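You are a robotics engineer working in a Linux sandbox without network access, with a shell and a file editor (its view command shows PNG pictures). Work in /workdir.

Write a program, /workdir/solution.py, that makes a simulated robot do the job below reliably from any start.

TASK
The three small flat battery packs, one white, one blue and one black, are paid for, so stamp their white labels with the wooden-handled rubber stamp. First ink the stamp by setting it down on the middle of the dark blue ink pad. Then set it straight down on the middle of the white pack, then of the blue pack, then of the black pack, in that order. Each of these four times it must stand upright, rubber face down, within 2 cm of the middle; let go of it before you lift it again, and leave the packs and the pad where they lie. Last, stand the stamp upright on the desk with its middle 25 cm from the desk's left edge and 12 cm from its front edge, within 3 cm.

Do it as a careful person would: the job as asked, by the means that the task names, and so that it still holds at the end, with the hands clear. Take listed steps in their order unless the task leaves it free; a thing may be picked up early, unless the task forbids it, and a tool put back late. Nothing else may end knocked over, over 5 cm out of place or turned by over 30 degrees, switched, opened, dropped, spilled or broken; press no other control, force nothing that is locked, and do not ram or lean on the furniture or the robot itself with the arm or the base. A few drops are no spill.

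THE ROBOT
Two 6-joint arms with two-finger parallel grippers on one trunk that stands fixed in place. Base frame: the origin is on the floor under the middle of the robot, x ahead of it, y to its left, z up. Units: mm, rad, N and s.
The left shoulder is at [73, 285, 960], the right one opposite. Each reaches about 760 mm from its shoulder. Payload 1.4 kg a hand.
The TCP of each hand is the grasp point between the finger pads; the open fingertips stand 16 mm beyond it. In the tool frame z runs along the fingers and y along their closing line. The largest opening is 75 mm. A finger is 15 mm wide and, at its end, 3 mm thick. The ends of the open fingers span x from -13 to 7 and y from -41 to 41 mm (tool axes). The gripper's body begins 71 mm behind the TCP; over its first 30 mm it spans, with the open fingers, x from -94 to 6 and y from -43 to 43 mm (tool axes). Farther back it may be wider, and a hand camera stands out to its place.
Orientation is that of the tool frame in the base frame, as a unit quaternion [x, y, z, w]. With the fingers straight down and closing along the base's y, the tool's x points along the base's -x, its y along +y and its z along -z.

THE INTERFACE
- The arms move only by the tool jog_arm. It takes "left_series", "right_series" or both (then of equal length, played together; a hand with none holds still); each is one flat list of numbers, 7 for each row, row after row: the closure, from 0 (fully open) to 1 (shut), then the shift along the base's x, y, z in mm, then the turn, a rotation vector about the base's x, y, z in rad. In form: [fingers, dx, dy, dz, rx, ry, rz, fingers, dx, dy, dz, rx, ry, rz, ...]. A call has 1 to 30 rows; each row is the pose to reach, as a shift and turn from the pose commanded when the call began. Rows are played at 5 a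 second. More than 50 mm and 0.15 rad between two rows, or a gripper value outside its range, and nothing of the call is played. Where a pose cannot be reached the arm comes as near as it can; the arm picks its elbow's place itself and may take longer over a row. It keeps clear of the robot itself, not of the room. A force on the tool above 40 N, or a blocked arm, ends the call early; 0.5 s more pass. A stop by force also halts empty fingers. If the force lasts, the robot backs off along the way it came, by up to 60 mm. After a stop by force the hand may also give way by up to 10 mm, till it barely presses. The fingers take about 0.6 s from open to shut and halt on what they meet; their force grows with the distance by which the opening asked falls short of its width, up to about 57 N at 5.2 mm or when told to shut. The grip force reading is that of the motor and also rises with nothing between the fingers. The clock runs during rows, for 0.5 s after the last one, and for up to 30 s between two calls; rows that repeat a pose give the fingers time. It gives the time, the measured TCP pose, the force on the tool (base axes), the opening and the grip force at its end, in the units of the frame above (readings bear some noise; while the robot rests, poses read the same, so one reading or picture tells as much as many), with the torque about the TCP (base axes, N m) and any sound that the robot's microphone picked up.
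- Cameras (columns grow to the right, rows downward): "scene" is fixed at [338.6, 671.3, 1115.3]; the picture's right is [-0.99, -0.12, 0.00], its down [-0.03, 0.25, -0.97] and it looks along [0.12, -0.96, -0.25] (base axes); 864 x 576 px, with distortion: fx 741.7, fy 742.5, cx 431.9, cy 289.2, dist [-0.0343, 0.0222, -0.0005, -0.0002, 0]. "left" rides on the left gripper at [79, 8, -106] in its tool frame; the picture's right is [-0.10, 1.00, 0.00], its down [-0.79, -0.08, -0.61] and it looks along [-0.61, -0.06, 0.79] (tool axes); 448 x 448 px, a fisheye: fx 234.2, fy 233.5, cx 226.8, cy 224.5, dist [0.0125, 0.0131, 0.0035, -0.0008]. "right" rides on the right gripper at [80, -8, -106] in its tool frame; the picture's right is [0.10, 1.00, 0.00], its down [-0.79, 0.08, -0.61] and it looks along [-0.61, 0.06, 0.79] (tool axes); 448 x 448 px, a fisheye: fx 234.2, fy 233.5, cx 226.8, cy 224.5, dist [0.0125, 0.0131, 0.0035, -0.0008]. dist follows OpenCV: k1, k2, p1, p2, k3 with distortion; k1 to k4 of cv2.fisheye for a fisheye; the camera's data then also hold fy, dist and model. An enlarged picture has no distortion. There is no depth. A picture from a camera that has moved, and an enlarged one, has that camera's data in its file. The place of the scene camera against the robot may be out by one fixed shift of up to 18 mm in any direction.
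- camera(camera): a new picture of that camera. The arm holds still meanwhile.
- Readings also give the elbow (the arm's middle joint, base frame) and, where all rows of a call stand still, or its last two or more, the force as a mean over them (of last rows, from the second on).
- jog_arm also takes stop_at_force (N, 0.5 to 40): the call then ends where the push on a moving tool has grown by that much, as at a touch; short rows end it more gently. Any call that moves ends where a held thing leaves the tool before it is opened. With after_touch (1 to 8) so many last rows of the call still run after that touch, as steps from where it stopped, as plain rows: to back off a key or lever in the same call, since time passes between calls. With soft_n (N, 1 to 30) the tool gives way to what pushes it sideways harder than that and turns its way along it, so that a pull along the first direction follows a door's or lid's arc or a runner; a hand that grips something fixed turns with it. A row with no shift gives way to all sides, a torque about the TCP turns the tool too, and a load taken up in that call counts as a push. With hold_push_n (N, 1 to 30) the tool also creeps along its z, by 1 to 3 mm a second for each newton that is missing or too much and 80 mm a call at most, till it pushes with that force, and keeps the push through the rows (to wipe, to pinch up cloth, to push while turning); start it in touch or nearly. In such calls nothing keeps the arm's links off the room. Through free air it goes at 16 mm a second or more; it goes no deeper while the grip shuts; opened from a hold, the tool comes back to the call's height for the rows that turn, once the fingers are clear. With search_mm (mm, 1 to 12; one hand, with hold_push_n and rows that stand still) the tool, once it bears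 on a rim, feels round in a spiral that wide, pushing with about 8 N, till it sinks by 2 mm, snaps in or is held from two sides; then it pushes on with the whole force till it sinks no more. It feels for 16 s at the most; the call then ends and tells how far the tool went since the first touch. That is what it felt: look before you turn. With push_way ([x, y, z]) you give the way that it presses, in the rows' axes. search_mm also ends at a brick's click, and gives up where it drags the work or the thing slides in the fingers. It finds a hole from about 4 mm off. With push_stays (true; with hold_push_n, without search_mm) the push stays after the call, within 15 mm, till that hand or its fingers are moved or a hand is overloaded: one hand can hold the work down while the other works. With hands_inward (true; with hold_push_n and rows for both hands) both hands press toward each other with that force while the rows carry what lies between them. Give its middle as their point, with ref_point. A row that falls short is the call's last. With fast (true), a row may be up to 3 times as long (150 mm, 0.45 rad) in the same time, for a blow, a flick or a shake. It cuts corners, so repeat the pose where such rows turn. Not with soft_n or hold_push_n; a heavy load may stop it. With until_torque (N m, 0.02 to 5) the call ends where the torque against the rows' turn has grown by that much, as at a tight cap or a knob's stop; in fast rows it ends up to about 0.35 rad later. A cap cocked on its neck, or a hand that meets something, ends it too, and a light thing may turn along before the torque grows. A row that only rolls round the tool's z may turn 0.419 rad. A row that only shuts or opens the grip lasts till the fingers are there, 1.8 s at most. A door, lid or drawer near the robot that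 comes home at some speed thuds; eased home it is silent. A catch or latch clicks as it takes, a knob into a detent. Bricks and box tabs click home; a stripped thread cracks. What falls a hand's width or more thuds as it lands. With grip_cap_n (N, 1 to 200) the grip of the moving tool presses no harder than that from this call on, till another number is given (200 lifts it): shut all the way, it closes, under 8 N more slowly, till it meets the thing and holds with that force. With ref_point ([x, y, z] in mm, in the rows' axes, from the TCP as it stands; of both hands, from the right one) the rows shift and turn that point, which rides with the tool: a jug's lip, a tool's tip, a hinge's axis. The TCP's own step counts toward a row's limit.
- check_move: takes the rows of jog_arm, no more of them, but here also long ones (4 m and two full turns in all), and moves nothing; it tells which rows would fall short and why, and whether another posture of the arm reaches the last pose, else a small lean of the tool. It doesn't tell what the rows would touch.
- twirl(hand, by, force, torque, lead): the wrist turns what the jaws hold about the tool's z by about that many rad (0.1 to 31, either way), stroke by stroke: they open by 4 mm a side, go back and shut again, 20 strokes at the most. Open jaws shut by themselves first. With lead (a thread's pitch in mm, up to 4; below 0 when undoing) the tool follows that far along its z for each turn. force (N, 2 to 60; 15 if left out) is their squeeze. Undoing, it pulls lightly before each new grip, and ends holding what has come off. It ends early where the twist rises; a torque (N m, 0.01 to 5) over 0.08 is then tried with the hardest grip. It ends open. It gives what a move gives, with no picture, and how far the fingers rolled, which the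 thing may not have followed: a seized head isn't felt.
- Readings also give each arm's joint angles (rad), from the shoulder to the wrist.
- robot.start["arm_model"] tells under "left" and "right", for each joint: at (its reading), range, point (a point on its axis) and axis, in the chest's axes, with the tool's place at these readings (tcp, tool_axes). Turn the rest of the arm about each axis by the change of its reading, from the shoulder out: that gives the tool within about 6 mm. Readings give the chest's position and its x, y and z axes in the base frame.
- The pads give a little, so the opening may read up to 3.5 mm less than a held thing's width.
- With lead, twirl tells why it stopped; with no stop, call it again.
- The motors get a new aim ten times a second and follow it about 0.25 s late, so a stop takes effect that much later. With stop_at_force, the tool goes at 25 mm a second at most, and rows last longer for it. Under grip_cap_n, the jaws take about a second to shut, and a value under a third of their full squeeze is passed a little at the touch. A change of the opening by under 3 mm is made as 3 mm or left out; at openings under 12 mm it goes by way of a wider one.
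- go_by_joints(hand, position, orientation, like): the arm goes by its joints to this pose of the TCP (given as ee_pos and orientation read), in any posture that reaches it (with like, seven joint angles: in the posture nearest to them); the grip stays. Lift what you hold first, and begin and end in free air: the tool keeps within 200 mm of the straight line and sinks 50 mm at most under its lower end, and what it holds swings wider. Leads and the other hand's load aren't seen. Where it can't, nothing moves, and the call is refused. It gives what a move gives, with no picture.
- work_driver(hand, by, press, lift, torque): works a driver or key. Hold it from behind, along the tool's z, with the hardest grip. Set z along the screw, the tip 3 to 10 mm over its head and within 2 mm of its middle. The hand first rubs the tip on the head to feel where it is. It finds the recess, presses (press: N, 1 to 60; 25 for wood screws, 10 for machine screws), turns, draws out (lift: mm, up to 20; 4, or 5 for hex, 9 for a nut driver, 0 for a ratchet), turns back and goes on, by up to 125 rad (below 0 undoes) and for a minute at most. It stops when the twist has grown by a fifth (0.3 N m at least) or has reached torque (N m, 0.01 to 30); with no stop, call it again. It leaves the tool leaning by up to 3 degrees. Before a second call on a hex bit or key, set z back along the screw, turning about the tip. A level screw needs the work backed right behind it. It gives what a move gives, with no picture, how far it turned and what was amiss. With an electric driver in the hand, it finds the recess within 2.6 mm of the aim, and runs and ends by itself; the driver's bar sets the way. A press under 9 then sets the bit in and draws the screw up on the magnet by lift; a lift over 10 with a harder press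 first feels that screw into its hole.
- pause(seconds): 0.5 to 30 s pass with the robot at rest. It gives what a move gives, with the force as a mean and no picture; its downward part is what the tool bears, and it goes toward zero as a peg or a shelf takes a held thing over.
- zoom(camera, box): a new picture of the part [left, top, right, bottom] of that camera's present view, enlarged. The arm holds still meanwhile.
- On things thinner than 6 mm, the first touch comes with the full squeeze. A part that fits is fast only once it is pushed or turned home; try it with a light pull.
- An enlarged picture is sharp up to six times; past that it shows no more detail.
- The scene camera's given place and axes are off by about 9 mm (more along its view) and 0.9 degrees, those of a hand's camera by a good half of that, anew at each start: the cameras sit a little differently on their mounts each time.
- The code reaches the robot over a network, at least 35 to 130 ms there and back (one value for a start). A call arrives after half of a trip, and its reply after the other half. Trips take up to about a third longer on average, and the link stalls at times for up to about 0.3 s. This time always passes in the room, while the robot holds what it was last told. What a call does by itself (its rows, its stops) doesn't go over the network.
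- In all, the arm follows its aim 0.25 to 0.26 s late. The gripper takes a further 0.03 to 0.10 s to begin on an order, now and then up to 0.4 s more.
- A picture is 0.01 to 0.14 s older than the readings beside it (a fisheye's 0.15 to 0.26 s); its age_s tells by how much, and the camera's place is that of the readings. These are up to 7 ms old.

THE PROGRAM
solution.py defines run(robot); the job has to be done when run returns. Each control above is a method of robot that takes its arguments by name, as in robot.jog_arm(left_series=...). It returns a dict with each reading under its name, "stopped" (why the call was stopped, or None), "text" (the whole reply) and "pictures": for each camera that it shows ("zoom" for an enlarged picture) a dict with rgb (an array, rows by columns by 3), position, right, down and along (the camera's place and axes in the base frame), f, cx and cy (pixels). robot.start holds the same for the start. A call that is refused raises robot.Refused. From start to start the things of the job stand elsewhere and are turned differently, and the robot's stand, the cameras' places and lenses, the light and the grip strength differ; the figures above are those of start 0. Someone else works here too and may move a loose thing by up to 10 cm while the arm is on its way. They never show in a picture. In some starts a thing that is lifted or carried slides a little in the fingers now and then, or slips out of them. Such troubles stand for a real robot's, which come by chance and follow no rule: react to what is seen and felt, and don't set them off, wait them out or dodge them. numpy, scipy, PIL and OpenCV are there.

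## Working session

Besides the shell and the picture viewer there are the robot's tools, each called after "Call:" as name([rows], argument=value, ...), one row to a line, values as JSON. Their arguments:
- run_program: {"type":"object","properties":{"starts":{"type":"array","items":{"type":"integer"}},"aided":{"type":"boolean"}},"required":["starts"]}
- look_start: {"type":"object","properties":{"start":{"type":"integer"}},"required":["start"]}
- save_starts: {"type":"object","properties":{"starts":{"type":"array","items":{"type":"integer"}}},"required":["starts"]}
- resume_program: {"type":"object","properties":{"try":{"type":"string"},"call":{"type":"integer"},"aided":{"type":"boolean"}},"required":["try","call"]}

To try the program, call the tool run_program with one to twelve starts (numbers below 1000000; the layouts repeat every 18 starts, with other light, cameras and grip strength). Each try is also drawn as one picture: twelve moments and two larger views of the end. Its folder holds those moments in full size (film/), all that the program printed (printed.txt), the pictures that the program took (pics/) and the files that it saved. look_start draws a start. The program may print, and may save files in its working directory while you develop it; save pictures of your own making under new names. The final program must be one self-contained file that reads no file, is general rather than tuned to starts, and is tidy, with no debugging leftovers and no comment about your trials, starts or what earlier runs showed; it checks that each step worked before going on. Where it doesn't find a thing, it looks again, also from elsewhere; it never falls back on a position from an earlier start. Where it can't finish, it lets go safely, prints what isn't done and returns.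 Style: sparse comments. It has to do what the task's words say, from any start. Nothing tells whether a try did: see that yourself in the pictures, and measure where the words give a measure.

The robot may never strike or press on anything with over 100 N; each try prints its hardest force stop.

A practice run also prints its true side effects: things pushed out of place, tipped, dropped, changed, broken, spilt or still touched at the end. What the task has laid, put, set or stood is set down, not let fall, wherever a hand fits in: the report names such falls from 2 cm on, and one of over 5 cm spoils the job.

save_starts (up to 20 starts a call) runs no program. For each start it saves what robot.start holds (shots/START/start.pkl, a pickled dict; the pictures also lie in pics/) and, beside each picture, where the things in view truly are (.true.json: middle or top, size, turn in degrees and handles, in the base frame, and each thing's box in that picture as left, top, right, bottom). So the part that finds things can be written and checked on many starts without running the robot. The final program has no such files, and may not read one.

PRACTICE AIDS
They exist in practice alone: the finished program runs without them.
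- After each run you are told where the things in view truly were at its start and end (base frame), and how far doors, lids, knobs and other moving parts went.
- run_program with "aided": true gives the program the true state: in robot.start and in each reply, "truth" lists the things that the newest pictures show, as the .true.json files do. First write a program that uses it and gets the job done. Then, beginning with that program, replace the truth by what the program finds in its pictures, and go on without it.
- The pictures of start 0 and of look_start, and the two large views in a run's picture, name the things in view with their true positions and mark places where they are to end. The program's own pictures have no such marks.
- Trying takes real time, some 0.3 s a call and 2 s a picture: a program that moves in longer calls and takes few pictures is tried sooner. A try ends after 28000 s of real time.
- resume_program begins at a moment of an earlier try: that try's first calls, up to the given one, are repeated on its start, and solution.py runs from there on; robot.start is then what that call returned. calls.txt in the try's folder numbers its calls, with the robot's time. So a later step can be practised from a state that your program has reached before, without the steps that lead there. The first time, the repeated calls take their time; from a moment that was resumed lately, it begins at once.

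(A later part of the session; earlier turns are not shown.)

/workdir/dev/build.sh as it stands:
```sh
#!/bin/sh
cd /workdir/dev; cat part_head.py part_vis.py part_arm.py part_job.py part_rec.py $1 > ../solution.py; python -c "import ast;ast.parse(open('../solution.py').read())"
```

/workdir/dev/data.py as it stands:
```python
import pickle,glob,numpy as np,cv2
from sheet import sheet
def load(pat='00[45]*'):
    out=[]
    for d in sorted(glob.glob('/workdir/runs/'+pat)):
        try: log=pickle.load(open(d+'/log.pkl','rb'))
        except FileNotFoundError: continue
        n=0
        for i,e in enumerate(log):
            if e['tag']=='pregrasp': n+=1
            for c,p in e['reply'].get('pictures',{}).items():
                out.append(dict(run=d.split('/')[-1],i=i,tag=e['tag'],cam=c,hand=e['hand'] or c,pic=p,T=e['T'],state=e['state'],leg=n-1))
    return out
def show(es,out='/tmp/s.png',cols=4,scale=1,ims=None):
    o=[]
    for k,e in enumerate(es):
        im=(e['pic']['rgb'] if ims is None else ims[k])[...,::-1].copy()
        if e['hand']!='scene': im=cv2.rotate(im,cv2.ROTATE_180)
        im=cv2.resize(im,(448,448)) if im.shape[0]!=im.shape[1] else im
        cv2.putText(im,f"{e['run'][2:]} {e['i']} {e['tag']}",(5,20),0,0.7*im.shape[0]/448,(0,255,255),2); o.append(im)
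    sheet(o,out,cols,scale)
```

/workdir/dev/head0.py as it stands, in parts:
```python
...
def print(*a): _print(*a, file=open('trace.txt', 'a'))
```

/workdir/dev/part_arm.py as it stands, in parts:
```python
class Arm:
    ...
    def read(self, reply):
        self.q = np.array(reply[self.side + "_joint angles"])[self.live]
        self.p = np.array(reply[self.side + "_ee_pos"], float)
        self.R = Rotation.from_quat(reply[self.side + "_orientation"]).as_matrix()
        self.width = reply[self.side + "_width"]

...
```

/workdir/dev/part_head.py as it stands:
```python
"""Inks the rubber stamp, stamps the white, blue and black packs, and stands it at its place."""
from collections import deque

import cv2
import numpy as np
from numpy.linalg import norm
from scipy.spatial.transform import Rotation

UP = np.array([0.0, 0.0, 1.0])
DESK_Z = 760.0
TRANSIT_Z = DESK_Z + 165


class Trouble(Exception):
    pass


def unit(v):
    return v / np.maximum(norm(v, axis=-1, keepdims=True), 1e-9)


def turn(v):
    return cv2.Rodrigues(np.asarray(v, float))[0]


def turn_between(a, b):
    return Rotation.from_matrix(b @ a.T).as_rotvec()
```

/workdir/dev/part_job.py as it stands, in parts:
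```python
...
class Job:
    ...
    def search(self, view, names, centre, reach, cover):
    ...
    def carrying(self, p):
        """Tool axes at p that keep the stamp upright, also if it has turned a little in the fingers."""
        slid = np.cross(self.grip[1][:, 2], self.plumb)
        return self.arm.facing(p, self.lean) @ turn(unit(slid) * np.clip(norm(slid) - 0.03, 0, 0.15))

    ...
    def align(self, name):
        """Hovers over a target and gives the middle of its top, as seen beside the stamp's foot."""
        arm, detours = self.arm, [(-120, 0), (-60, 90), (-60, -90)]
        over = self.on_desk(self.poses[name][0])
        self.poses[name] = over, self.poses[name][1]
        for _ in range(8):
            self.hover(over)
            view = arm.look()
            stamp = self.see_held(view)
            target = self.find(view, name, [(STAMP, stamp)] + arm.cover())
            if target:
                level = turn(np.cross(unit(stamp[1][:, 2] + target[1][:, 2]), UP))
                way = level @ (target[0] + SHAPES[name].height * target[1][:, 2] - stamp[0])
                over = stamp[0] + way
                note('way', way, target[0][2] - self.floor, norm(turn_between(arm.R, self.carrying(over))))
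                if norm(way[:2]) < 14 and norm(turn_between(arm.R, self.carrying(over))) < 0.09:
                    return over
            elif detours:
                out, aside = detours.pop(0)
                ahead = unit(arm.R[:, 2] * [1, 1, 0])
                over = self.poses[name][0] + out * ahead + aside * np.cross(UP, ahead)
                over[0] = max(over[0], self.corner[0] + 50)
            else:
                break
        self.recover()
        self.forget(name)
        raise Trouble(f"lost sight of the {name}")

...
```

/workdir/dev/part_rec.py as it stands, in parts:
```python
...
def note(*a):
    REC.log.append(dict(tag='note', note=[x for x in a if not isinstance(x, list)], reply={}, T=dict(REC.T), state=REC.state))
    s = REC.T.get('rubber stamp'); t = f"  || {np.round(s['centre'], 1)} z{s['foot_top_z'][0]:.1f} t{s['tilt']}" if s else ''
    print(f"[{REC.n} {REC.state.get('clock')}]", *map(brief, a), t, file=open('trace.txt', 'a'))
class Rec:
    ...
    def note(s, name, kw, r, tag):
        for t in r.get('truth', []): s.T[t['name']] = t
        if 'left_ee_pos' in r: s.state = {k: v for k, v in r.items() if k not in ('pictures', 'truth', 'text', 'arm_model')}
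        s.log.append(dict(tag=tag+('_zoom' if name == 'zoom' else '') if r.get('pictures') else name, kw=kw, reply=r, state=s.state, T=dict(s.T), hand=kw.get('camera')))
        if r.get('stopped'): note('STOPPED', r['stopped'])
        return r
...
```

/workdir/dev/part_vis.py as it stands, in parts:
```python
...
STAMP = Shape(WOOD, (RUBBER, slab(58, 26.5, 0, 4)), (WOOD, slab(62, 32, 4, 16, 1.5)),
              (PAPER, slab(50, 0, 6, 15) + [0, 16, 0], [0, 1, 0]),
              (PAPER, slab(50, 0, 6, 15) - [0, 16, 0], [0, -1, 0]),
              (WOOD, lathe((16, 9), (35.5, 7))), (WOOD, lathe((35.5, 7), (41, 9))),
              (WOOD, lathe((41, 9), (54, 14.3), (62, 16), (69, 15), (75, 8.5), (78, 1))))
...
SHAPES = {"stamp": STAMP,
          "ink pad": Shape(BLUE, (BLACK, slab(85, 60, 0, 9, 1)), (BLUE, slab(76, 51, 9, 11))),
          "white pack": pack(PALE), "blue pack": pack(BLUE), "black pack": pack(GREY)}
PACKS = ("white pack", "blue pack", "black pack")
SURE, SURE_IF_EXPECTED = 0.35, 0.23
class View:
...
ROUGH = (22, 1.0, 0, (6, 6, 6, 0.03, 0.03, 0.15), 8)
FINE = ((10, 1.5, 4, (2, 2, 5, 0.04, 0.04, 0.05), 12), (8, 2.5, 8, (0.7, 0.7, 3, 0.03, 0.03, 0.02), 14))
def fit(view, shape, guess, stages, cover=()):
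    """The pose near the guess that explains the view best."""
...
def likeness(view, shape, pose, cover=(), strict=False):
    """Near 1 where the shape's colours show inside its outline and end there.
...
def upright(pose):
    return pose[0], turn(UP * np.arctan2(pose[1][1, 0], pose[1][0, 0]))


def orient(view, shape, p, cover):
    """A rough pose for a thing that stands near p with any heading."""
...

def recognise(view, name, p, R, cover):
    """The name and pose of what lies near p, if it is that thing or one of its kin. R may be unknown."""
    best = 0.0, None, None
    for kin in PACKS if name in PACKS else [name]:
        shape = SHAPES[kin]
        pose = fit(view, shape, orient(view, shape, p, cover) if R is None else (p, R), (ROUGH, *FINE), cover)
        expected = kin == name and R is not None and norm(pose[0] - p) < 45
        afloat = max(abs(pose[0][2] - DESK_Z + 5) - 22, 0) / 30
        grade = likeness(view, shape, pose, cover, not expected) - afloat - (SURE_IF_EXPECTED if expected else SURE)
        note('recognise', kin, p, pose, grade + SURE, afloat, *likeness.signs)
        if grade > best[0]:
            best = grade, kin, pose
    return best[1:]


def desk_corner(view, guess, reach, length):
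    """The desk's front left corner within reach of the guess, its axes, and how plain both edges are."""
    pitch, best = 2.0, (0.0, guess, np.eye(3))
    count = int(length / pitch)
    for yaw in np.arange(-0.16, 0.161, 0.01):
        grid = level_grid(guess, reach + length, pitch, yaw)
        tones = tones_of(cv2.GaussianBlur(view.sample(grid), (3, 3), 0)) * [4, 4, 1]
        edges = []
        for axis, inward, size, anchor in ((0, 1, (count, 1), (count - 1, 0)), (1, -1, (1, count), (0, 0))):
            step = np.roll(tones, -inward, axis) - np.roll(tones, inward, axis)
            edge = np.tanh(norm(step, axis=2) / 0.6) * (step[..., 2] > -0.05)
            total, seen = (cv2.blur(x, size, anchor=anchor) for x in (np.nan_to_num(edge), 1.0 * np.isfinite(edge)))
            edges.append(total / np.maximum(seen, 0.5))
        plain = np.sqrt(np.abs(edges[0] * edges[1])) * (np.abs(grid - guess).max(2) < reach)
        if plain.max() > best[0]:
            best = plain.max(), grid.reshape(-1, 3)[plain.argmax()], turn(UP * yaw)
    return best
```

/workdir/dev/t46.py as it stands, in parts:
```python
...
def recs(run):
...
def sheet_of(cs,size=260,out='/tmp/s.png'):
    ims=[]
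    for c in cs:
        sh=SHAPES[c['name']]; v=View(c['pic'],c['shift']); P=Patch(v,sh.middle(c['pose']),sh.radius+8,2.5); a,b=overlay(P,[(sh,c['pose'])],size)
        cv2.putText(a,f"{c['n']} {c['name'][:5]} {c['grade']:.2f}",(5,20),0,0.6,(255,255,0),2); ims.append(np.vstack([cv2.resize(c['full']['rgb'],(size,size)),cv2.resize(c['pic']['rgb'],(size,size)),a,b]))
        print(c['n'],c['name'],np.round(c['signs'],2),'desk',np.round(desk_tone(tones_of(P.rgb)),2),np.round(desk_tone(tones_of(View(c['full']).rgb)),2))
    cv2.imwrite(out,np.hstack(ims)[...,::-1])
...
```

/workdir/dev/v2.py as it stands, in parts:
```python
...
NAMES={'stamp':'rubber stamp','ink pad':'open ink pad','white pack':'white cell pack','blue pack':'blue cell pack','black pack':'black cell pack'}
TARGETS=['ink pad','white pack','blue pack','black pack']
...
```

```bash
cd /workdir; cut -c1-230 runs/022_start425/trace.txt | head -70
```

```text
[3 8.0] corner 0.98 [393.9 348.2 760. ]   || [ 508. -117.  799.] z760.0 t0
[6 16.4] mount right [-2.9 -2.1 -4.8]   || [ 508. -117.  799.] z760.0 t0
[8 16.4] recognise stamp [ 507.9 -111.8  760. ] [ 515.  -109.8  751.6] 0.94 0.00 0.94 0.94 1.08   || [ 508. -117.  799.] z760.0 t0
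[9 16.4] recognise white pack [755.9 274.2 760. ] [760.7 262.8 756.9] -0.25 0.00 0.44 0.97 1.09 0.00   || [ 508. -117.  799.] z760.0 t0
[9 16.4] recognise blue pack [755.9 274.2 760. ] [759.7 276.  751.9] -0.26 0.00 -0.07 0.64 0.75 0.00   || [ 508. -117.  799.] z760.0 t0
[9 16.4] recognise black pack [755.9 274.2 760. ] [701.7 219.3 795.7] -0.85 0.62 0.77 0.47 0.80 0.00   || [ 508. -117.  799.] z760.0 t0
[10 16.4] recognise white pack [ 565.9 -285.8  760. ] [ 591.1 -298.5  718.8] -0.00 0.47 0.55 0.79 1.42 6.60   || [ 508. -117.  799.] z760.0 t0
[10 16.4] recognise blue pack [ 565.9 -285.8  760. ] [ 560.6 -288.2  753.5] 0.20 0.00 0.21 0.96 1.63 5.47   || [ 508. -117.  799.] z760.0 t0
[10 16.4] recognise black pack [ 565.9 -285.8  760. ] [ 560.8 -288.3  753.3] 0.82 0.00 0.83 0.96 1.64 5.47   || [ 508. -117.  799.] z760.0 t0
[11 16.4] recognise white pack [ 493.9 -215.8  760. ] [ 519.8 -211.5  708.1] -0.93 0.83 0.28 0.56 1.29 0.00   || [ 508. -117.  799.] z760.0 t0
[11 16.4] recognise blue pack [ 493.9 -215.8  760. ] [ 495.2 -214.7  751. ] 0.92 0.00 0.93 0.93 1.67 5.05   || [ 508. -117.  799.] z760.0 t0
[11 16.4] recognise black pack [ 493.9 -215.8  760. ] [ 495.4 -214.8  750.7] -0.01 0.00 -0.01 0.93 1.67 5.28   || [ 508. -117.  799.] z760.0 t0
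[12 16.4] recognise white pack [ 599.9 -133.8  760. ] [ 602.2 -144.9  761.4] 0.78 0.00 0.78 0.93 1.12 2.27   || [ 508. -117.  799.] z760.0 t0
[12 16.4] recognise blue pack [ 599.9 -133.8  760. ] [ 607.1 -144.   757.9] -0.08 0.00 -0.08 0.95 1.61 2.42   || [ 508. -117.  799.] z760.0 t0
[12 16.4] recognise black pack [ 599.9 -133.8  760. ] [ 604.6 -144.4  760.2] -0.03 0.00 -0.03 0.95 1.69 2.33   || [ 508. -117.  799.] z760.0 t0
[13 16.4] recognise ink pad [613.9 -23.8 760. ] [621.1 -19.1 752.8] 0.84 0.00 0.84 1.00   || [ 508. -117.  799.] z760.0 t0
[13 16.4] JOLT stamp [-32.6 -71.7   0. ]   || [ 508. -117.  799.] z760.0 t0
[13 16.4] JOLT ink pad [-72.3  -2.1   0. ]   || [ 508. -117.  799.] z760.0 t0
[16 24.1] recognise stamp [ 482.4 -181.4  751.6] [ 519.3 -116.3  756.6] 0.51 0.00 0.79 0.79 0.58   || [ 508. -117.  799.] z760.0 t0
[16 24.1] take 70 [  4.3  55.9 141.2] [32.6 68.1  4.8]   || [ 508. -117.  799.] z760.0 t0
[16 24.1] SETBACK the stamp is not where it was   || [ 508. -117.  799.] z760.0 t0
[19 26.0] recognise stamp [ 519.3 -116.3  756.6] [ 515.3 -115.6  758.2] 1.03 0.00 0.91 0.91 1.11   || [ 508. -117.  799.] z760.0 t0
[19 26.0] take 70 [ 39.5   2.9 104.3] [-5.7  1.8  1.6]   || [ 508. -117.  799.] z760.0 t0
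[22 28.0] recognise stamp [ 515.3 -115.6  758.2] [ 513.7 -115.   759.1] 0.99 0.00 0.87 0.87 1.10   || [ 508. -117.  799.] z760.0 t0
[22 28.0] take 45 [13.9  0.3 50.5] [-3.1 -0.   0.8]   || [ 508. -117.  799.] z760.0 t0
[25 30.4] recognise stamp [ 513.7 -115.   759.1] [ 514.3 -115.4  759.8] 0.95 0.00 0.83 0.83 1.05   || [ 508. -117.  799.] z760.0 t0
[25 30.4] take 0 [-1.2 -0.3 -0.2] [ 1.4 -0.4  0.7]   || [ 508. -117.  799.] z760.0 t0
[26 32.7] closed 29.00   || [ 508. -117.  799.] z760.0 t0
[29 36.4] held 0.79 [ 0.2  0.1 -0.5] 0.23 29.00   || [541. -27. 833.] z793.0 t1
[30 36.4] recognise ink pad [548.8 -21.2 759.8] [595.2 -19.2 775.4] 0.38 0.00 0.38 0.42   || [541. -27. 833.] z793.0 t1
[30 36.4] way [ 45.8   4.  -13.7] 15.60 0.03   || [541. -27. 833.] z793.0 t1
[32 38.8] held 0.79 [-0.6  0.6  0.6] 0.33 29.00   || [586. -22. 834.] z795.0 t1
[33 38.8] recognise ink pad [595.2 -19.2 775.4] [623.2 -18.5 752.1] 0.59 0.00 0.56 0.65   || [586. -22. 834.] z795.0 t1
[33 38.8] way [ 24.1   3.1 -36.7] -7.63 0.02   || [586. -22. 834.] z795.0 t1
[35 41.0] held 0.79 [ 0.4 -0.1 -0.1] 0.17 29.00   || [609. -17. 833.] z794.0 t1
[36 41.0] recognise ink pad [623.2 -18.5 752.1] [626.9 -20.1 745.6] 0.63 0.00 0.60 0.67   || [609. -17. 833.] z794.0 t1
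[36 41.0] way [  1.5  -0.8 -40.7] -14.18 0.00   || [609. -17. 833.] z794.0 t1
[40 47.6] low [ 5.2  3.5 16.7]   || [614. -16. 810.] z771.0 t0
[41 49.6] touch [ 6.5  4.  16.5]   || [615. -16. 810.] z771.0 t0
[43 53.0] pressed [ 9.5  7.9 18.1]   || [618. -14. 810.] z771.0 t0
[47 56.0] recognise stamp [627.7  -9.6 773.6] [625.6 -12.6 773.3] 0.95 0.00 0.83 0.83 1.11   || [618. -14. 810.] z771.0 t0
[48 56.0] recognise ink pad [626.9 -20.1 745.6] [640.6 -13.  732. ] 0.71 0.03 0.70 0.77   || [618. -14. 810.] z771.0 t0
[48 56.0] after ink pad [-0.   7.7 27.7]   || [618. -14. 810.] z771.0 t0
[48 56.0] JOLT white pack [-54.4 -69.8   0. ]   || [618. -14. 810.] z771.0 t0
[52 59.9] recognise stamp [625.6 -12.6 773.3] [625.6 -14.1 774.6] 0.85 0.00 0.73 0.73 1.11   || [618. -14. 810.] z771.0 t0
[52 59.9] take 0 [-0.7 -0.  -3.8] [-2.9 -1.   1.2]   || [618. -14. 810.] z771.0 t0
[53 61.6] closed 28.80   || [619. -14. 810.] z771.0 t0
[56 66.5] held 0.60 [-0.9 -0.4  1.5] 1.35 28.80   || [ 540. -212.  837.] z798.0 t0
[57 66.5] recognise white pack [ 547.8 -214.7  763.6] [ 590.4 -179.2  775.8] -0.30 0.00 0.12 -0.13 -0.08 0.00   || [ 540. -213.  837.] z798.0 t0
[57 66.5] recognise blue pack [ 547.8 -214.7  763.6] [ 601.7 -193.   772.8] -0.26 0.00 -0.00 0.00 -0.10 0.00   || [ 540. -213.  837.] z798.0 t0
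[57 66.5] recognise black pack [ 547.8 -214.7  763.6] [ 604.3 -191.3  771.9] -0.27 0.00 -0.01 0.00 -0.10 0.00   || [ 540. -213.  837.] z798.0 t0
[58 66.5] recognise white pack [ 563.8 -296.7  763.6] [ 601.2 -317.5  739.1] 0.49 0.00 0.60 0.91 0.97 8.03   || [ 540. -213.  837.] z798.0 t0
[58 66.5] recognise blue pack [ 563.8 -296.7  763.6] [ 553.5 -297.3  762.1] 0.13 0.00 0.14 1.00 1.37 5.22   || [ 540. -213.  837.] z798.0 t0
[58 66.5] recognise black pack [ 563.8 -296.7  763.6] [ 552.4 -296.9  762.7] 0.80 0.00 0.81 1.00 1.36 5.25   || [ 540. -213.  837.] z798.0 t0
[59 66.5] recognise white pack [ 487.8 -224.7  763.6] [ 514.2 -215.1  735.9] 0.36 0.00 0.52 0.85 1.31 4.67   || [ 540. -213.  837.] z798.0 t0
[59 66.5] recognise blue pack [ 487.8 -224.7  763.6] [ 488.8 -222.3  759.4] 0.93 0.00 0.93 0.94 1.67 5.30   || [ 540. -213.  837.] z798.0 t0
[59 66.5] recognise black pack [ 487.8 -224.7  763.6] [ 537.4 -202.   710.5] -1.01 0.75 0.02 0.96 0.79 0.00   || [ 540. -213.  837.] z798.0 t0
[60 66.5] recognise white pack [ 595.8 -144.7  763.6] [ 603.9 -154.1  759.5] 0.42 0.00 0.42 0.96 0.65 0.72   || [ 540. -213.  837.] z798.0 t0
[60 66.5] recognise blue pack [ 595.8 -144.7  763.6] [ 660.2 -112.2  733.8] -0.41 0.00 -0.23 0.99 1.03 0.00   || [ 540. -213.  837.] z798.0 t0
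[60 66.5] recognise black pack [ 595.8 -144.7  763.6] [ 629.2 -127.   746.9] 0.22 0.00 0.35 0.99 0.97 0.38   || [ 540. -213.  837.] z798.0 t0
[60 66.5] way [ 55.   61.  -31.3] -4.08 0.09   || [ 540. -213.  837.] z798.0 t0
[62 72.1] held 0.64 [ 0.7 -0.  -0.6] 0.60 28.80   || [ 595. -155.  834.] z795.0 t0
[63 72.1] recognise white pack [ 603.9 -154.1  759.5] [ 602.9 -153.6  761.2] 0.84 0.00 0.72 0.93 1.09   || [ 595. -155.  834.] z795.0 t0
[63 72.1] recognise blue pack [ 603.9 -154.1  759.5] [ 613.9 -143.5  746. ] -0.47 0.00 -0.11 0.98 0.11 0.95   || [ 595. -155.  834.] z795.0 t0
[63 72.1] recognise black pack [ 603.9 -154.1  759.5] [ 621.  -140.2  750.8] -0.25 0.00 -0.12 0.91 1.26 1.85   || [ 595. -155.  834.] z795.0 t0
[63 72.1] way [  0.5   1.  -25. ] -2.39 0.01   || [ 595. -155.  834.] z795.0 t0
[67 77.7] low [-1.6 -0.4  2.6]   || [ 591. -155.  812.] z773.0 t0
[68 78.7] touch [-0.1  0.3 -0.5]   || [ 593. -154.  809.] z770.0 t1
[70 82.1] pressed [2.7 0.3 0.2]   || [ 595. -153.  809.] z770.0 t2
[74 84.9] recognise stamp [ 603.1 -153.1  771.2] [ 603.8 -153.5  770.9] 0.92 0.00 0.81 0.81 1.15   || [ 596. -153.  809.] z770.0 t0
```

```bash
cd /workdir/dev; cat > t62.py <<'E'
from t46 import *
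a=recs('022_start425')
cs=[c for c in a if c['name']=='ink pad']
for c in cs: print(c['n'], c['T']['ink pad'] if 'ink pad' in c['T'] else c['T'].keys())
sheet_of(cs,size=300)
E
python t62.py; cat v2.py | head -60
```

```text
13 dict_keys(['rubber stamp', 'open ink pad', 'white cell pack', 'blue cell pack', 'black cell pack', 'repair desk', 'brass screw', 'screw dish', 'repair card', 'parts scale', 'parts scale tare button'])
30 dict_keys(['rubber stamp', 'open ink pad', 'white cell pack', 'blue cell pack', 'black cell pack', 'repair desk', 'brass screw', 'screw dish', 'repair card', 'parts scale', 'parts scale tare button', 'blue pry tool', 'silver-faced rumble motor', 'pouch battery'])
33 dict_keys(['rubber stamp', 'open ink pad', 'white cell pack', 'blue cell pack', 'black cell pack', 'repair desk', 'brass screw', 'screw dish', 'repair card', 'parts scale', 'parts scale tare button', 'blue pry tool', 'silver-faced rumble motor', 'pouch battery'])
36 dict_keys(['rubber stamp', 'open ink pad', 'white cell pack', 'blue cell pack', 'black cell pack', 'repair desk', 'brass screw', 'screw dish', 'repair card', 'parts scale', 'parts scale tare button', 'blue pry tool', 'silver-faced rumble motor', 'pouch battery'])
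48 dict_keys(['rubber stamp', 'open ink pad', 'white cell pack', 'blue cell pack', 'black cell pack', 'repair desk', 'brass screw', 'screw dish', 'repair card', 'parts scale', 'parts scale tare button', 'blue pry tool', 'silver-faced rumble motor', 'pouch battery', 'cell charger'])
13 ink pad [0.   0.84 1.  ] desk [0.2  0.2  4.57] [0.17 0.16 4.91]
30 ink pad [0.   0.38 0.42] desk [0.19 0.18 4.62] [0.17 0.17 4.82]
33 ink pad [0.   0.56 0.65] desk [0.19 0.18 4.68] [0.17 0.17 4.81]
36 ink pad [0.   0.6  0.67] desk [0.19 0.19 4.65] [0.18 0.17 4.76]
48 ink pad [0.03 0.7  0.77] desk [0.19 0.19 4.69] [0.17 0.17 4.82]
exec(open('/workdir/dev/part_head.py').read()+open('/workdir/dev/part_vis.py').read())
from data import *
cv2.setNumThreads(1)
NAMES={'stamp':'rubber stamp','ink pad':'open ink pad','white pack':'white cell pack','blue pack':'blue cell pack','black pack':'black cell pack'}
TARGETS=['ink pad','white pack','blue pack','black pack']
def truth(e,n):
    t=e['T'][NAMES[n]]; c=np.array(t['centre']); 
    z=c[2]-39 if n=='stamp' else 760.
    return np.r_[c[:2],z], turn([0,0,np.radians(t['yaw'])])
def corner_of(e):
    d=e['T']['repair desk']['centre']; return np.array([d[0]-390,d[1]+800,760.])
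def tool(e):
    h=e['hand']; return np.array(e['state'][h+'_ee_pos']),Rotation.from_quat(e['state'][h+'_orientation']).as_matrix()
PAL=np.array([[0,0,0],[255,160,0],[255,255,255],[0,80,255],[255,0,255],[0,0,0],[0,0,0],[0,0,0],[0,0,0],[0,0,0]],np.uint8)
def overlay(patch,items,size=448):
    im=np.uint8(np.clip(np.nan_to_num(patch.rgb),0,255)); ev=np.uint8(np.clip(np.tensordot(np.maximum(patch.maps,0),PAL[:len(patch.maps)].astype(float),(0,0)),0,255))
    im=cv2.resize(im,(size,size),interpolation=cv2.INTER_CUBIC); ev=cv2.resize(ev,(size,size),interpolation=cv2.INTER_NEAREST)
    for sh,pose in items:
        d=cv2.resize(patch.draw(sh,pose),(size,size),interpolation=cv2.INTER_NEAREST_EXACT); edge=(cv2.dilate(d,np.ones((2,2)))!=cv2.erode(d,np.ones((2,2))))
        im[edge]=(0,255,0); ev[edge]=(255,0,0)
    return im,ev
def pmap(f,n):
    from multiprocessing import Pool
    with Pool(2) as pl: return pl.map(f,range(n))
import json
def picfile(run,k):
    f=glob.glob(f'/workdir/runs/{run}/pics/{k:03d}_*.png')[0]; c=json.load(open(f[:-3]+'json')); c['rgb']=cv2.imread(f)[...,::-1].copy(); return c
```

View /tmp/s.png

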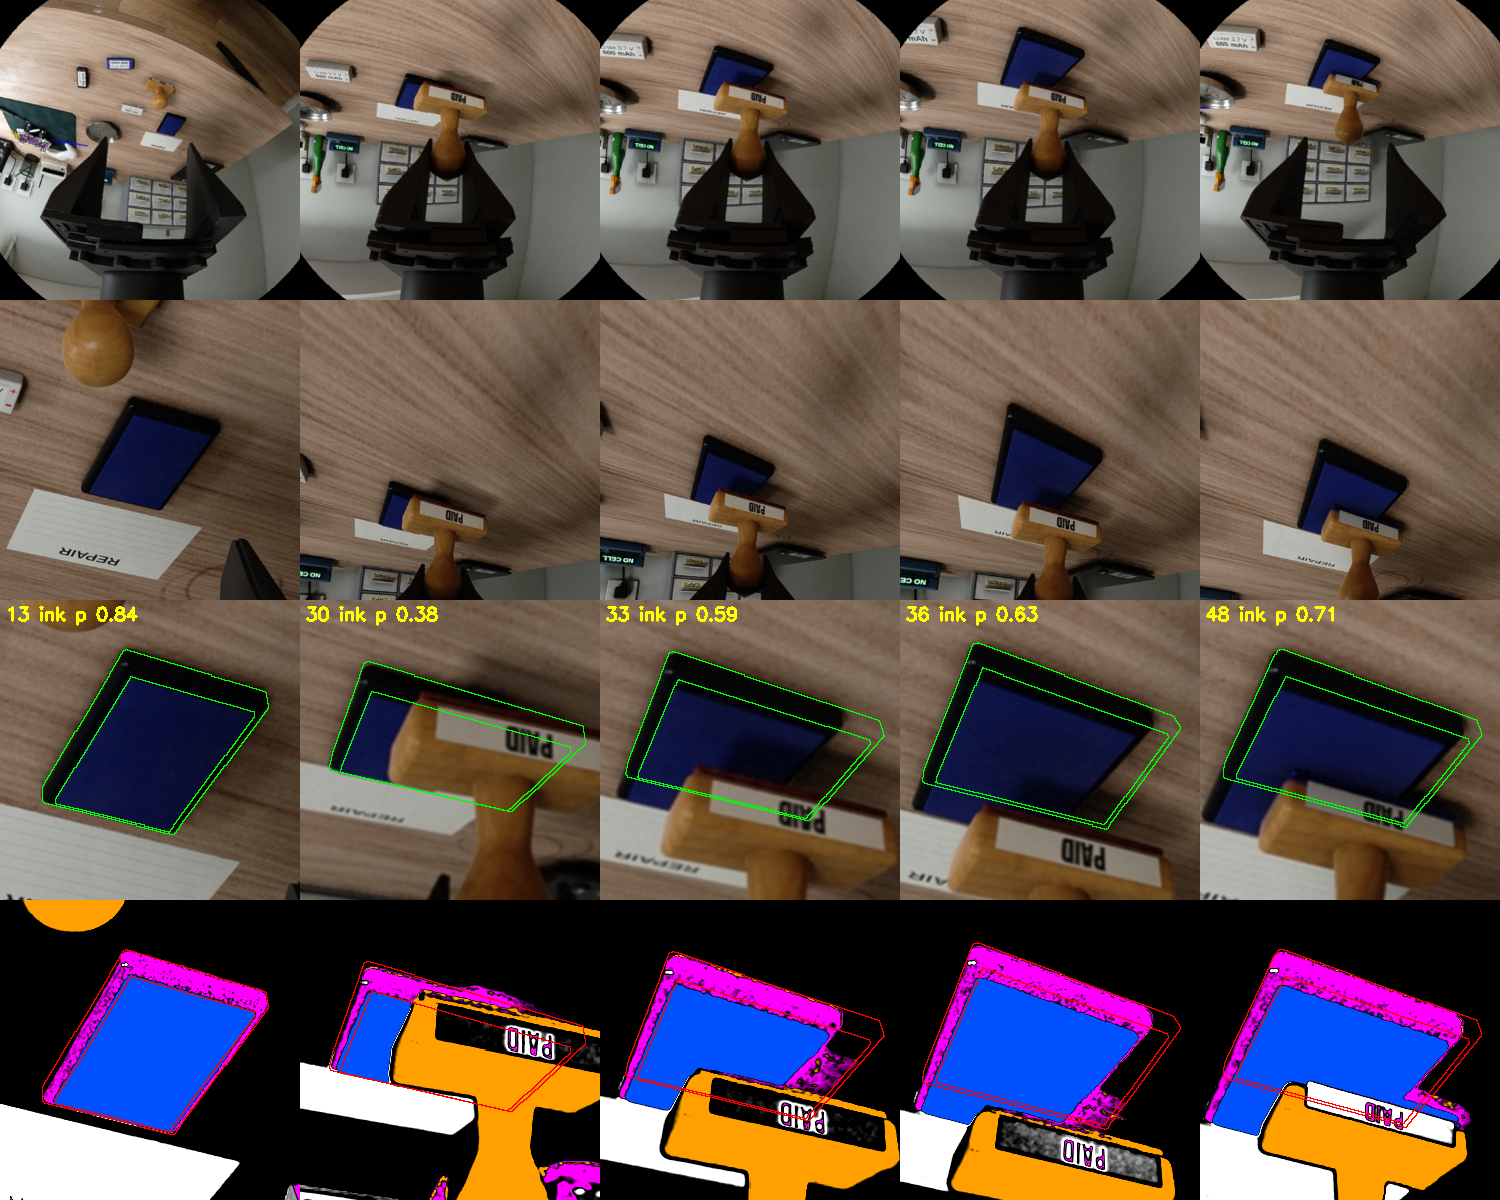

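```bash
cd /workdir; cat > dev/t63.py <<'E'
import glob,re,numpy as np
rows=[]
for f in sorted(glob.glob('/workdir/runs/0[12]*_start*/trace.txt')):
    L=open(f).read().split('\n'); last=None; name=None
    for l in L:
        if ' way ' in l:
            m=re.search(r'way \[(.*?)\] (\S+) (\S+)',l)
            if m: last=(np.array(m.group(1).split(),float),float(m.group(2)))
        if ' low ' in l: low=np.array(re.search(r'low \[(.*?)\]',l).group(1).split(),float)
        if ' touch ' in l: touch=np.array(re.search(r'touch \[(.*?)\]',l).group(1).split(),float)
        if ' pressed ' in l: pr=np.array(re.search(r'pressed \[(.*?)\]',l).group(1).split(),float)
        if ' after ' in l and last is not None:
            m=re.search(r'after (.*?) \[(.*?)\]',l)
            rows.append((f[14:26],m.group(1),last[1],low[2],touch[2],pr[2],np.hypot(*pr[:2]),float(m.group(2).split()[2])))
a=np.array([r[2:] for r in rows]); print(len(a)); print('cols: dz_floor low touch pressed skid after_z')
for q in (0,1,5,50,95,99,100): print(q,np.round(np.percentile(a,q,axis=0),1))
for r in rows:
    if abs(r[2])>7 or r[5]>6 or r[5]<-6 or r[6]>7: print(r[0],r[1],np.round(r[2:],1))
E
python dev/t63.py
```

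```text
Traceback (most recent call last):
  File "/workdir/dev/t63.py", line 8, in <module>
    if m: last=(np.array(m.group(1).split(),float),float(m.group(2)))
                ~~~~~~~~^^^^^^^^^^^^^^^^^^^^^^^^^^
ValueError: could not convert string to float: '-25.7]'
```

```bash
cd /workdir; sed -i "s#runs/0\[12\]\*_start\*#runs/0[12][0-9]_start*#; s#m=re.search(r'way \\\\\[(.\*?)\\\\\] (\\\\S+) (\\\\S+)',l)#m=re.search(r'way \\\\[([^\\\\]]*)\\\\] ([-0-9.]+) ([-0-9.]+) ',l+' ')#" dev/t63.py; grep -n "m=re.search(r'way" dev/t63.py; python dev/t63.py
```

```text
7:            m=re.search(r'way \[([^\]]*)\] ([-0-9.]+) ([-0-9.]+) ',l+' ')Traceback (most recent call last):
  File "/workdir/dev/t63.py", line 11, in <module>
    if ' pressed ' in l: pr=np.array(re.search(r'pressed \[(.*?)\]',l).group(1).split(),float)
                                     ^^^^^^^^^^^^^^^^^^^^^^^^^^^^^^^^^^^^^^^
AttributeError: 'NoneType' object has no attribute 'group'
```

```bash
cd /workdir; sed -i "s#if ' pressed ' in l#if ' pressed [' in l#; s#if ' low ' in l#if ' low [' in l#; s#if ' touch ' in l#if ' touch [' in l#; s#0\[12\]\[0-9\]_start#0[12][0-9]_start#" dev/t63.py; sed -i "s#    L=open(f)#    if int(f[14:17])<14: continue\n    L=open(f)#" dev/t63.py; python dev/t63.py
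```

```text
120
cols: dz_floor low touch pressed skid after_z
0 [-14.2   2.6  -2.6  -4.3   0.8   4.8]
1 [-5.3  3.4 -1.7 -1.8  0.9  6.6]
5 [-4.4  5.3 -1.  -0.9  1.4  7.3]
50 [-0.7  6.3  0.6  0.6  2.8 10.2]
95 [ 2.1  8.1  4.1  5.   5.7 15.2]
99 [ 3.9  8.5  5.   5.5  6.8 16.9]
100 [ 4.1 16.7 16.5 18.1 12.4 27.7]
022_start425 ink pad [-14.2  16.7  16.5  18.1  12.4  27.7]
```

```bash
cd /workdir/dev; cp part_vis.py part_vis_c.py; cp part_job.py part_job_c.py; python - <<'E'
s=open('part_vis.py').read()
old=s[s.index('def recognise('):s.index('def desk_corner')]
new='''def recognise(view, name, p, R, cover):
    """The name and pose of what lies near p, if it is that thing or one of its kin. R may be unknown."""
    best = 0.0, None, None
    guesses = [(kin, R) for kin in (PACKS if name in PACKS else [name])]
    for kin, axes in guesses if R is None else guesses + [(name, None)]:
        shape = SHAPES[kin]
        pose = fit(view, shape, orient(view, shape, p, cover) if axes is None else (p, axes), (ROUGH, *FINE), cover)
        expected = kin == name and R is not None and norm(pose[0] - p) < 45
        afloat = max(abs(pose[0][2] - DESK_Z + 5) - 22, 0) / 30
        grade = likeness(view, shape, pose, cover, not expected) - afloat - (SURE_IF_EXPECTED if expected else SURE)
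        note('recognise', kin, p, pose, grade + SURE, afloat, *likeness.signs)
        if grade > best[0]:
            best = grade, kin, pose
    return best[1:]


'''
open('part_vis.py','w').write(s.replace(old,new))
s=open('part_job.py').read()
old='''                if norm(way[:2]) < 14 and norm(turn_between(arm.R, self.carrying(over))) < 0.09:
                    return over
'''
new='''                in_line = norm(way[:2]) < 14 and norm(turn_between(arm.R, self.carrying(over))) < 0.09
                if in_line and abs(target[0][2] - self.floor) < 9:
                    return over
'''
assert old in s
open('part_job.py','w').write(s.replace(old,new))
E
cat > t64.py <<'E'
from t46 import *
import time
import v2
L=[]
v2.note=lambda *a:L.append(a)
a=recs('022_start425')
cs=[c for c in a if c['name']=='ink pad']
for k in range(2,5):
    c=cs[k]; v=View(c['pic'],c['shift']); st=[x for x in a if x['name']=='stamp' and x['n']<=c['n']][-1]
    log=pickle.load(open('/workdir/runs/022_start425/log.pkl','rb'))
    t=c['T']['rubber stamp']
    pose=fit(View(c['full'],c['shift']),STAMP,(np.array(t['centre'])+[8,3,-37],st['pose'][1]),(ROUGH,ROUGH,*FINE))
    t0=time.time(); r=recognise(v,'ink pad',c['p'],upright(cs[k-1]['pose'])[1],[(STAMP,pose)]); print(c['n'],np.round(r[1][0]),[round(x[4],2) for x in L],time.time()-t0, np.round(pose[0])); L.clear()
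E
python t64.py
```

```text
33 [647. -15. 732.] [np.float64(0.57), np.float64(0.58)] 0.8261175155639648 [593. -21. 797.]
36 [624. -33. 761.] [np.float64(0.65), np.float64(0.98)] 0.862957239151001 [616. -17. 796.]
48 [647. -13. 727.] [np.float64(0.55), np.float64(0.65)] 0.8287651538848877 [626. -13. 773.]
```

```bash
cd /workdir/dev; cat > t65.py <<'E'
from t46 import *
import v2
v2.note=lambda *a:None
out=[]
for d in sorted(glob.glob('/workdir/runs/0[12][0-9]_start*')):
    if int(d[14:17])<17 or not glob.glob(d+'/log.pkl'): continue
    a=recs(d[14:]); st=None; seen=set()
    for c in a:
        if c['name']=='stamp' and c['tag'].startswith('take'): st=c
        elif c['tag'].startswith('align') and st is not None and c['grade']>0.6 and c['name']!='stamp' and c['n'] not in seen:
            t=c['T'].get(NAMES[c['name']]); 
            if not t or not c['T'].get('rubber stamp'): continue
            yaw=np.degrees(np.arctan2(c['pose'][1][1,0],c['pose'][1][0,0]))
            seen.add(c['n'])
            g=((st['pose'][0]-st['tp'][0])@st['tp'][1], st['tp'][1].T@st['pose'][1]); tp=c['tp']
            pose=(tp[0]+tp[1]@g[0],tp[1]@g[1]); pose=fit(View(c['full'],c['shift']),STAMP,pose,FINE[:1])
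            out.append(dict(run=d[14:],n=c['n'],name=c['name'],pic=c['pic'],shift=c['shift'],pose=c['pose'],grade=c['grade'],stamp=pose,tp=tp,dyaw=(yaw-t['yaw']+90)%180-90))
pickle.dump(out,open('hov.pkl','wb')); print(len(out), {n:sum(c['name']==n for c in out) for n in TARGETS}, [(c['run'],c['n'],c['name'],round(c['dyaw'])) for c in out if abs(c['dyaw'])>12])
E
time python t65.py; nproc
```

```text
239 {'ink pad': 55, 'white pack': 50, 'blue pack': 70, 'black pack': 64} [('019_start407', 112, 'blue pack', 14), ('019_start409', 90, 'white pack', -80), ('022_start401', 129, 'white pack', 53), ('022_start425', 36, 'ink pad', 89), ('022_start426', 88, 'white pack', 89)]
2
real	0m25.362s
user	0m23.824s
sys	0m1.513s
```

```bash
cd /workdir/dev; cat > t66.py <<'E'
from t46 import *
cs=[]
for r,n in (('019_start407',112),('019_start409',90),('022_start401',129),('022_start426',88)):
    cs+=[max([c for c in recs(r) if c['n']==n],key=lambda c:c['grade'])]
    print(r,[ (c['n'],c['name'],round(c['grade'],2)) for c in recs(r) if c['n']==n])
sheet_of(cs,size=300)
E
python t66.py; cd ..; grep -h "^\[\(8[5-9]\|9[0-9]\) " runs/019_start409/trace.txt | cut -c1-150;  grep -h "^\[\(12[5-9]\|13[0-9]\) " runs/022_start401/trace.txt | cut -c1-150; grep -h "^\[\(8[5-9]\|9[0-9]\) " runs/022_start426/trace.txt | cut -c1-150
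```

```text
019_start407 [(112, 'white pack', np.float64(0.08)), (112, 'blue pack', np.float64(0.77)), (112, 'black pack', np.float64(-0.1))]
019_start409 [(90, 'white pack', np.float64(0.64)), (90, 'blue pack', np.float64(0.25)), (90, 'black pack', np.float64(0.81))]
022_start401 [(129, 'white pack', np.float64(0.68)), (129, 'blue pack', np.float64(0.23)), (129, 'black pack', np.float64(0.8))]
022_start426 [(88, 'white pack', np.float64(0.62)), (88, 'blue pack', np.float64(0.24)), (88, 'black pack', np.float64(0.79))]
112 blue pack [ 0.    0.77  0.87  1.59 13.8 ] desk [0.23 0.21 4.65] [0.15 0.16 5.01]
90 black pack [0.   0.81 0.99 1.29 7.12] desk [0.22 0.21 4.7 ] [0.18 0.18 4.97]
129 black pack [0.   0.8  0.97 1.56 6.65] desk [0.16 0.17 4.78] [0.16 0.17 4.76]
88 black pack [0.   0.79 0.96 1.43 6.8 ] desk [0.24 0.24 4.59] [0.2  0.19 4.76]
[85 91.1] closed 28.80   || [ 547. -283.  809.] z770.0 t0
[88 95.3] held 0.76 [ 0.7 -0.3 -1.4] 1.34 28.80   || [ 607. -136.  834.] z795.0 t1
[89 95.3] recognise white pack [ 612.1 -125.2  767.4] [677.1 -96.7 768.2] -0.10 0.00 -0.00 0.00 -0.10 0.00   || [ 607. -136.  834.] z795.0 t1
[89 95.3] recognise blue pack [ 612.1 -125.2  767.4] [ 677.1 -105.7  766.7] -0.10 0.00 0.00 0.00 -0.10 0.00   || [ 607. -136.  834.] z795.0 t1
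[89 95.3] recognise black pack [ 612.1 -125.2  767.4] [ 668.2 -106.7  768.6] -0.10 0.00 -0.00 0.00 -0.10 0.00   || [ 607. -136.  834.] z795.0 t1
[90 95.3] recognise white pack [522.1 -89.2 767.4] [530.4 -72.3 738.5] 0.64 0.00 0.72 0.99 1.17 7.83   || [ 607. -136.  834.] z795.0 t1
[90 95.3] recognise blue pack [522.1 -89.2 767.4] [521.7 -91.6 761.2] 0.25 0.00 0.25 0.99 1.29 7.28   || [ 607. -136.  834.] z795.0 t1
[90 95.3] recognise black pack [522.1 -89.2 767.4] [521.7 -91.4 761.1] 0.81 0.00 0.81 0.99 1.29 7.12   || [ 607. -136.  834.] z795.0 t1
[91 95.3] recognise white pack [752.1 -47.2 767.4] [698.6 -28.3 782. ] -0.48 0.17 0.78 0.96 0.70 0.00   || [ 607. -136.  834.] z794.0 t1
[91 95.3] recognise blue pack [752.1 -47.2 767.4] [768.1 -47.4 759.9] -0.24 0.00 0.12 0.96 -0.08 0.00   || [ 607. -136.  834.] z794.0 t1
[91 95.3] recognise black pack [752.1 -47.2 767.4] [761.  -49.6 762.4] -0.25 0.00 0.11 0.96 -0.08 0.00   || [ 607. -136.  834.] z794.0 t1
[92 95.3] recognise white pack [688.1 -25.2 767.4] [632.5 -60.5 805.7] -1.13 0.96 0.75 1.00 0.36 0.00   || [ 607. -136.  834.] z794.0 t1
[92 95.3] recognise blue pack [688.1 -25.2 767.4] [628.9 -56.8 795.6] -1.12 0.62 0.63 0.97 0.01 0.28   || [ 607. -136.  834.] z794.0 t1
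[92 95.3] recognise black pack [688.1 -25.2 767.4] [639.6 -63.1 797.6] -1.01 0.69 0.35 0.92 0.19 0.00   || [ 607. -136.  834.] z794.0 t1
[93 95.3] recognise white pack [ 734.1 -245.2  767.4] [ 729.3 -240.6  780.2] -0.14 0.11 0.40 0.59 0.18 0.00   || [ 607. -136.  834.] z794.0 t1
[93 95.3] recognise blue pack [ 734.1 -245.2  767.4] [ 792.3 -253.7  746.3] -0.50 0.00 -0.15 0.90 -0.07 0.00   || [ 607. -136.  834.] z794.0 t1
[93 95.3] recognise black pack [ 734.1 -245.2  767.4] [ 768.2 -256.1  775.6] -0.24 0.00 0.28 0.62 0.13 0.00   || [ 607. -136.  834.] z794.0 t1
[94 95.3] recognise white pack [ 654.1 -101.2  767.4] [ 672.9 -103.5  759.3] -0.10 0.00 -0.02 0.00 -0.10 0.00   || [ 607. -136.  834.] z794.0 t1
[94 95.3] recognise blue pack [ 654.1 -101.2  767.4] [690.2 -88.8 767.3] -0.10 0.00 0.00 0.00 -0.10 0.00   || [ 607. -136.  834.] z794.0 t1
[94 95.3] recognise black pack [ 654.1 -101.2  767.4] [690.2 -88.8 767.3] -0.10 0.00 0.00 0.00 -0.10 0.00   || [ 607. -136.  834.] z794.0 t1
[95 95.3] recognise white pack [ 736.1 -185.2  767.4] [ 677.2 -185.3  807.8] -1.18 1.03 0.45 0.56 0.39 0.00   || [ 607. -136.  834.] z794.0 t1
[95 95.3] recognise blue pack [ 736.1 -185.2  767.4] [ 709.6 -175.8  785.3] -0.66 0.28 0.08 0.92 0.09 1.52   || [ 607. -136.  834.] z794.0 t1
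[95 95.3] recognise black pack [ 736.1 -185.2  767.4] [ 647.3 -172.8  808.3] -1.02 1.04 0.37 0.91 0.27 0.70   || [ 607. -136.  834.] z794.0 t1
[96 95.3] recognise white pack [ 782.1 -269.2  767.4] [ 749.  -243.   774.8] -0.09 0.00 0.40 0.53 0.12 0.00   || [ 607. -136.  834.] z794.0 t1
[96 95.3] recognise blue pack [ 782.1 -269.2  767.4] [ 841.  -285.9  746. ] -0.59 0.00 -0.29 0.81 0.09 0.00   || [ 607. -136.  834.] z794.0 t1
[96 95.3] recognise black pack [ 782.1 -269.2  767.4] [ 791.4 -263.8  767.9] -0.24 0.00 0.28 0.67 0.08 0.00   || [ 607. -136.  834.] z794.0 t1
[97 95.3] recognise white pack [676.1  34.8 767.4] [648.  -44.5 799.3] -0.93 0.74 0.76 0.93 0.14 0.00   || [ 607. -136.  834.] z794.0 t1
[97 95.3] recognise blue pack [676.1  34.8 767.4] [610.7 -63.6 804.5] -1.19 0.92 0.55 0.80 0.04 1.30   || [ 607. -136.  834.] z794.0 t1
[97 95.3] recognise black pack [676.1  34.8 767.4] [724.1  65.7 753.5] -0.55 0.00 -0.11 0.95 -0.00 0.45   || [ 607. -136.  834.] z794.0 t1
[99 105.2] held 0.75 [-0.5  0.3  0.8] 1.06 28.80   || [ 490. -169.  835.] z796.0 t0
[126 140.6] held 0.78 [ 0.2  0.7 -0.2] 0.43 29.20   || [509. -43. 834.] z795.0 t1
[127 140.6] recognise white pack [514.6 -43.  756.2] [564.9 -19.9 762.4] -0.10 0.00 -0.01 0.00 -0.10 0.00   || [509. -43. 834.] z795.0 t1
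[127 140.6] recognise blue pack [514.6 -43.  756.2] [566.9 -21.6 761.5] -0.10 0.00 -0.02 0.00 -0.10 0.00   || [509. -43. 834.] z795.0 t1
[127 140.6] recognise black pack [514.6 -43.  756.2] [566.9 -21.6 761.5] -0.10 0.00 -0.02 0.00 -0.10 0.00   || [509. -43. 834.] z795.0 t1
[128 140.6] recognise white pack [572.6 -93.  756.2] [642.4 -79.  709.9] -0.52 0.77 0.66 0.81 0.73 0.42   || [509. -43. 834.] z795.0 t1
[128 140.6] recognise blue pack [572.6 -93.  756.2] [560.3 -91.8 757. ] 0.93 0.00 0.93 0.94 1.53 2.65   || [509. -43. 834.] z795.0 t1
[128 140.6] recognise black pack [572.6 -93.  756.2] [613.8 -85.8 725.5] -0.53 0.25 -0.10 0.84 1.37 4.47   || [509. -43. 834.] z795.0 t1
[129 140.6] recognise white pack [470.6 -95.  756.2] [470.4 -86.4 732. ] 0.68 0.03 0.79 0.97 1.46 2.08   || [509. -43. 834.] z795.0 t1
[129 140.6] recognise blue pack [470.6 -95.  756.2] [457.4 -92.3 756.2] 0.23 0.00 0.23 0.97 1.56 6.67   || [509. -43. 834.] z795.0 t1
[129 140.6] recognise black pack [470.6 -95.  756.2] [457.  -92.3 756.6] 0.80 0.00 0.80 0.97 1.56 6.65   || [509. -43. 834.] z795.0 t1
[129 140.6] way [-58.7 -49.7 -26.1] 0.34 0.03   || [509. -43. 834.] z795.0 t1
[131 145.2] held 0.75 [-0.3  0.1  0.6] 0.60 29.20   || [450. -89. 836.] z796.0 t1
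[132 145.2] recognise white pack [457.  -92.3 756.6] [468.2 -90.3 748.4] 0.27 0.00 0.28 0.63 2.01 6.55   || [450. -89. 836.] z796.0 t1
[132 145.2] recognise blue pack [457.  -92.3 756.6] [458.7 -93.3 755.4] 0.15 0.00 0.15 0.94 1.62 6.08   || [450. -89. 836.] z796.0 t1
[132 145.2] recognise black pack [457.  -92.3 756.6] [458.5 -93.4 755.5] 0.98 0.00 0.86 0.94 1.62   || [450. -89. 836.] z796.0 t1
[132 145.2] way [  1.4  -3.6 -27.2] -0.76 0.01   || [450. -89. 836.] z796.0 t1
[135 149.8] low [ 0.1 -0.1  8. ]   || [449. -94. 816.] z777.0 t1
[136 151.1] touch [ 0.1 -0.3  0.6]   || [450. -94. 809.] z770.0 t1
[138 154.4] pressed [2.1 1.1 0.6]   || [452. -93. 809.] z770.0 t1
[86 95.7] held 0.77 [-0.2 -0.3 -1.1] 1.15 29.00   || [ 571. -180.  834.] z794.0 t1
[87 95.7] recognise white pack [ 578.5 -176.1  759.1] [ 620.6 -162.   761.7] -0.10 0.00 -0.00 0.00 -0.10 0.00   || [ 571. -180.  834.] z795.0 t1
[87 95.7] recognise blue pack [ 578.5 -176.1  759.1] [ 621.  -166.5  761.2] 0.02 0.00 -0.00 0.00 -0.10   || [ 571. -180.  834.] z795.0 t1
[87 95.7] recognise black pack [ 578.5 -176.1  759.1] [ 621.  -166.5  761.2] -0.10 0.00 -0.00 0.00 -0.10 0.00   || [ 571. -180.  834.] z795.0 t1
[88 95.7] recognise white pack [ 506.5 -150.1  759.1] [ 516.2 -136.1  732.5] 0.62 0.02 0.71 0.97 1.35 7.10   || [ 571. -180.  834.] z795.0 t1
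[88 95.7] recognise blue pack [ 506.5 -150.1  759.1] [ 501.2 -152.5  759.4] 0.24 0.00 0.24 0.96 1.42 6.80   || [ 571. -180.  834.] z795.0 t1
[88 95.7] recognise black pack [ 506.5 -150.1  759.1] [ 501.3 -152.5  759.3] 0.79 0.00 0.79 0.96 1.43 6.80   || [ 571. -180.  834.] z795.0 t1
[89 95.7] recognise white pack [ 592.5 -244.1  759.1] [ 640.7 -249.4  725.8] -0.02 0.24 0.52 0.97 0.39 8.15   || [ 571. -180.  834.] z795.0 t1
[89 95.7] recognise blue pack [ 592.5 -244.1  759.1] [ 590.3 -240.3  759.2] 0.82 0.00 0.83 0.99 0.96 15.28   || [ 571. -180.  834.] z795.0 t1
[89 95.7] recognise black pack [ 592.5 -244.1  759.1] [ 615.6 -241.2  742.8] -0.15 0.00 -0.11 0.97 0.76 7.33   || [ 571. -180.  834.] z795.0 t1
[89 95.7] way [ 12.8 -64.4 -25. ] 0.03 0.12   || [ 571. -180.  834.] z795.0 t1
[91 100.5] held 0.75 [-0.1  0.1  0.8] 0.40 29.00   || [ 584. -240.  835.] z796.0 t0
[92 100.5] recognise white pack [ 590.3 -240.3  759.2] [ 614.3 -238.1  745.1] -0.01 0.00 0.11 0.57 1.24 6.85   || [ 584. -240.  835.] z796.0 t0
[92 100.5] recognise blue pack [ 590.3 -240.3  759.2] [ 590.8 -242.9  760.1] 0.98 0.00 0.86 0.92 1.49   || [ 584. -240.  835.] z796.0 t0
[92 100.5] recognise black pack [ 590.3 -240.3  759.2] [ 601.9 -244.4  751.2] -0.17 0.00 -0.13 0.91 1.40 9.85   || [ 584. -240.  835.] z796.0 t0
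[92 100.5] way [ -1.3  -4.4 -25.2] 0.94 0.01   || [ 584. -240.  835.] z796.0 t0
[93 103.4] low [-0.9  0.4  6.1]   || [ 580. -244.  816.] z777.0 t1
[94 104.6] touch [-0.1  0.3 -0.7]   || [ 581. -244.  809.] z770.0 t1
[96 108.0] pressed [ 2.   0.2 -0.1]   || [ 583. -244.  809.] z770.0 t0
```

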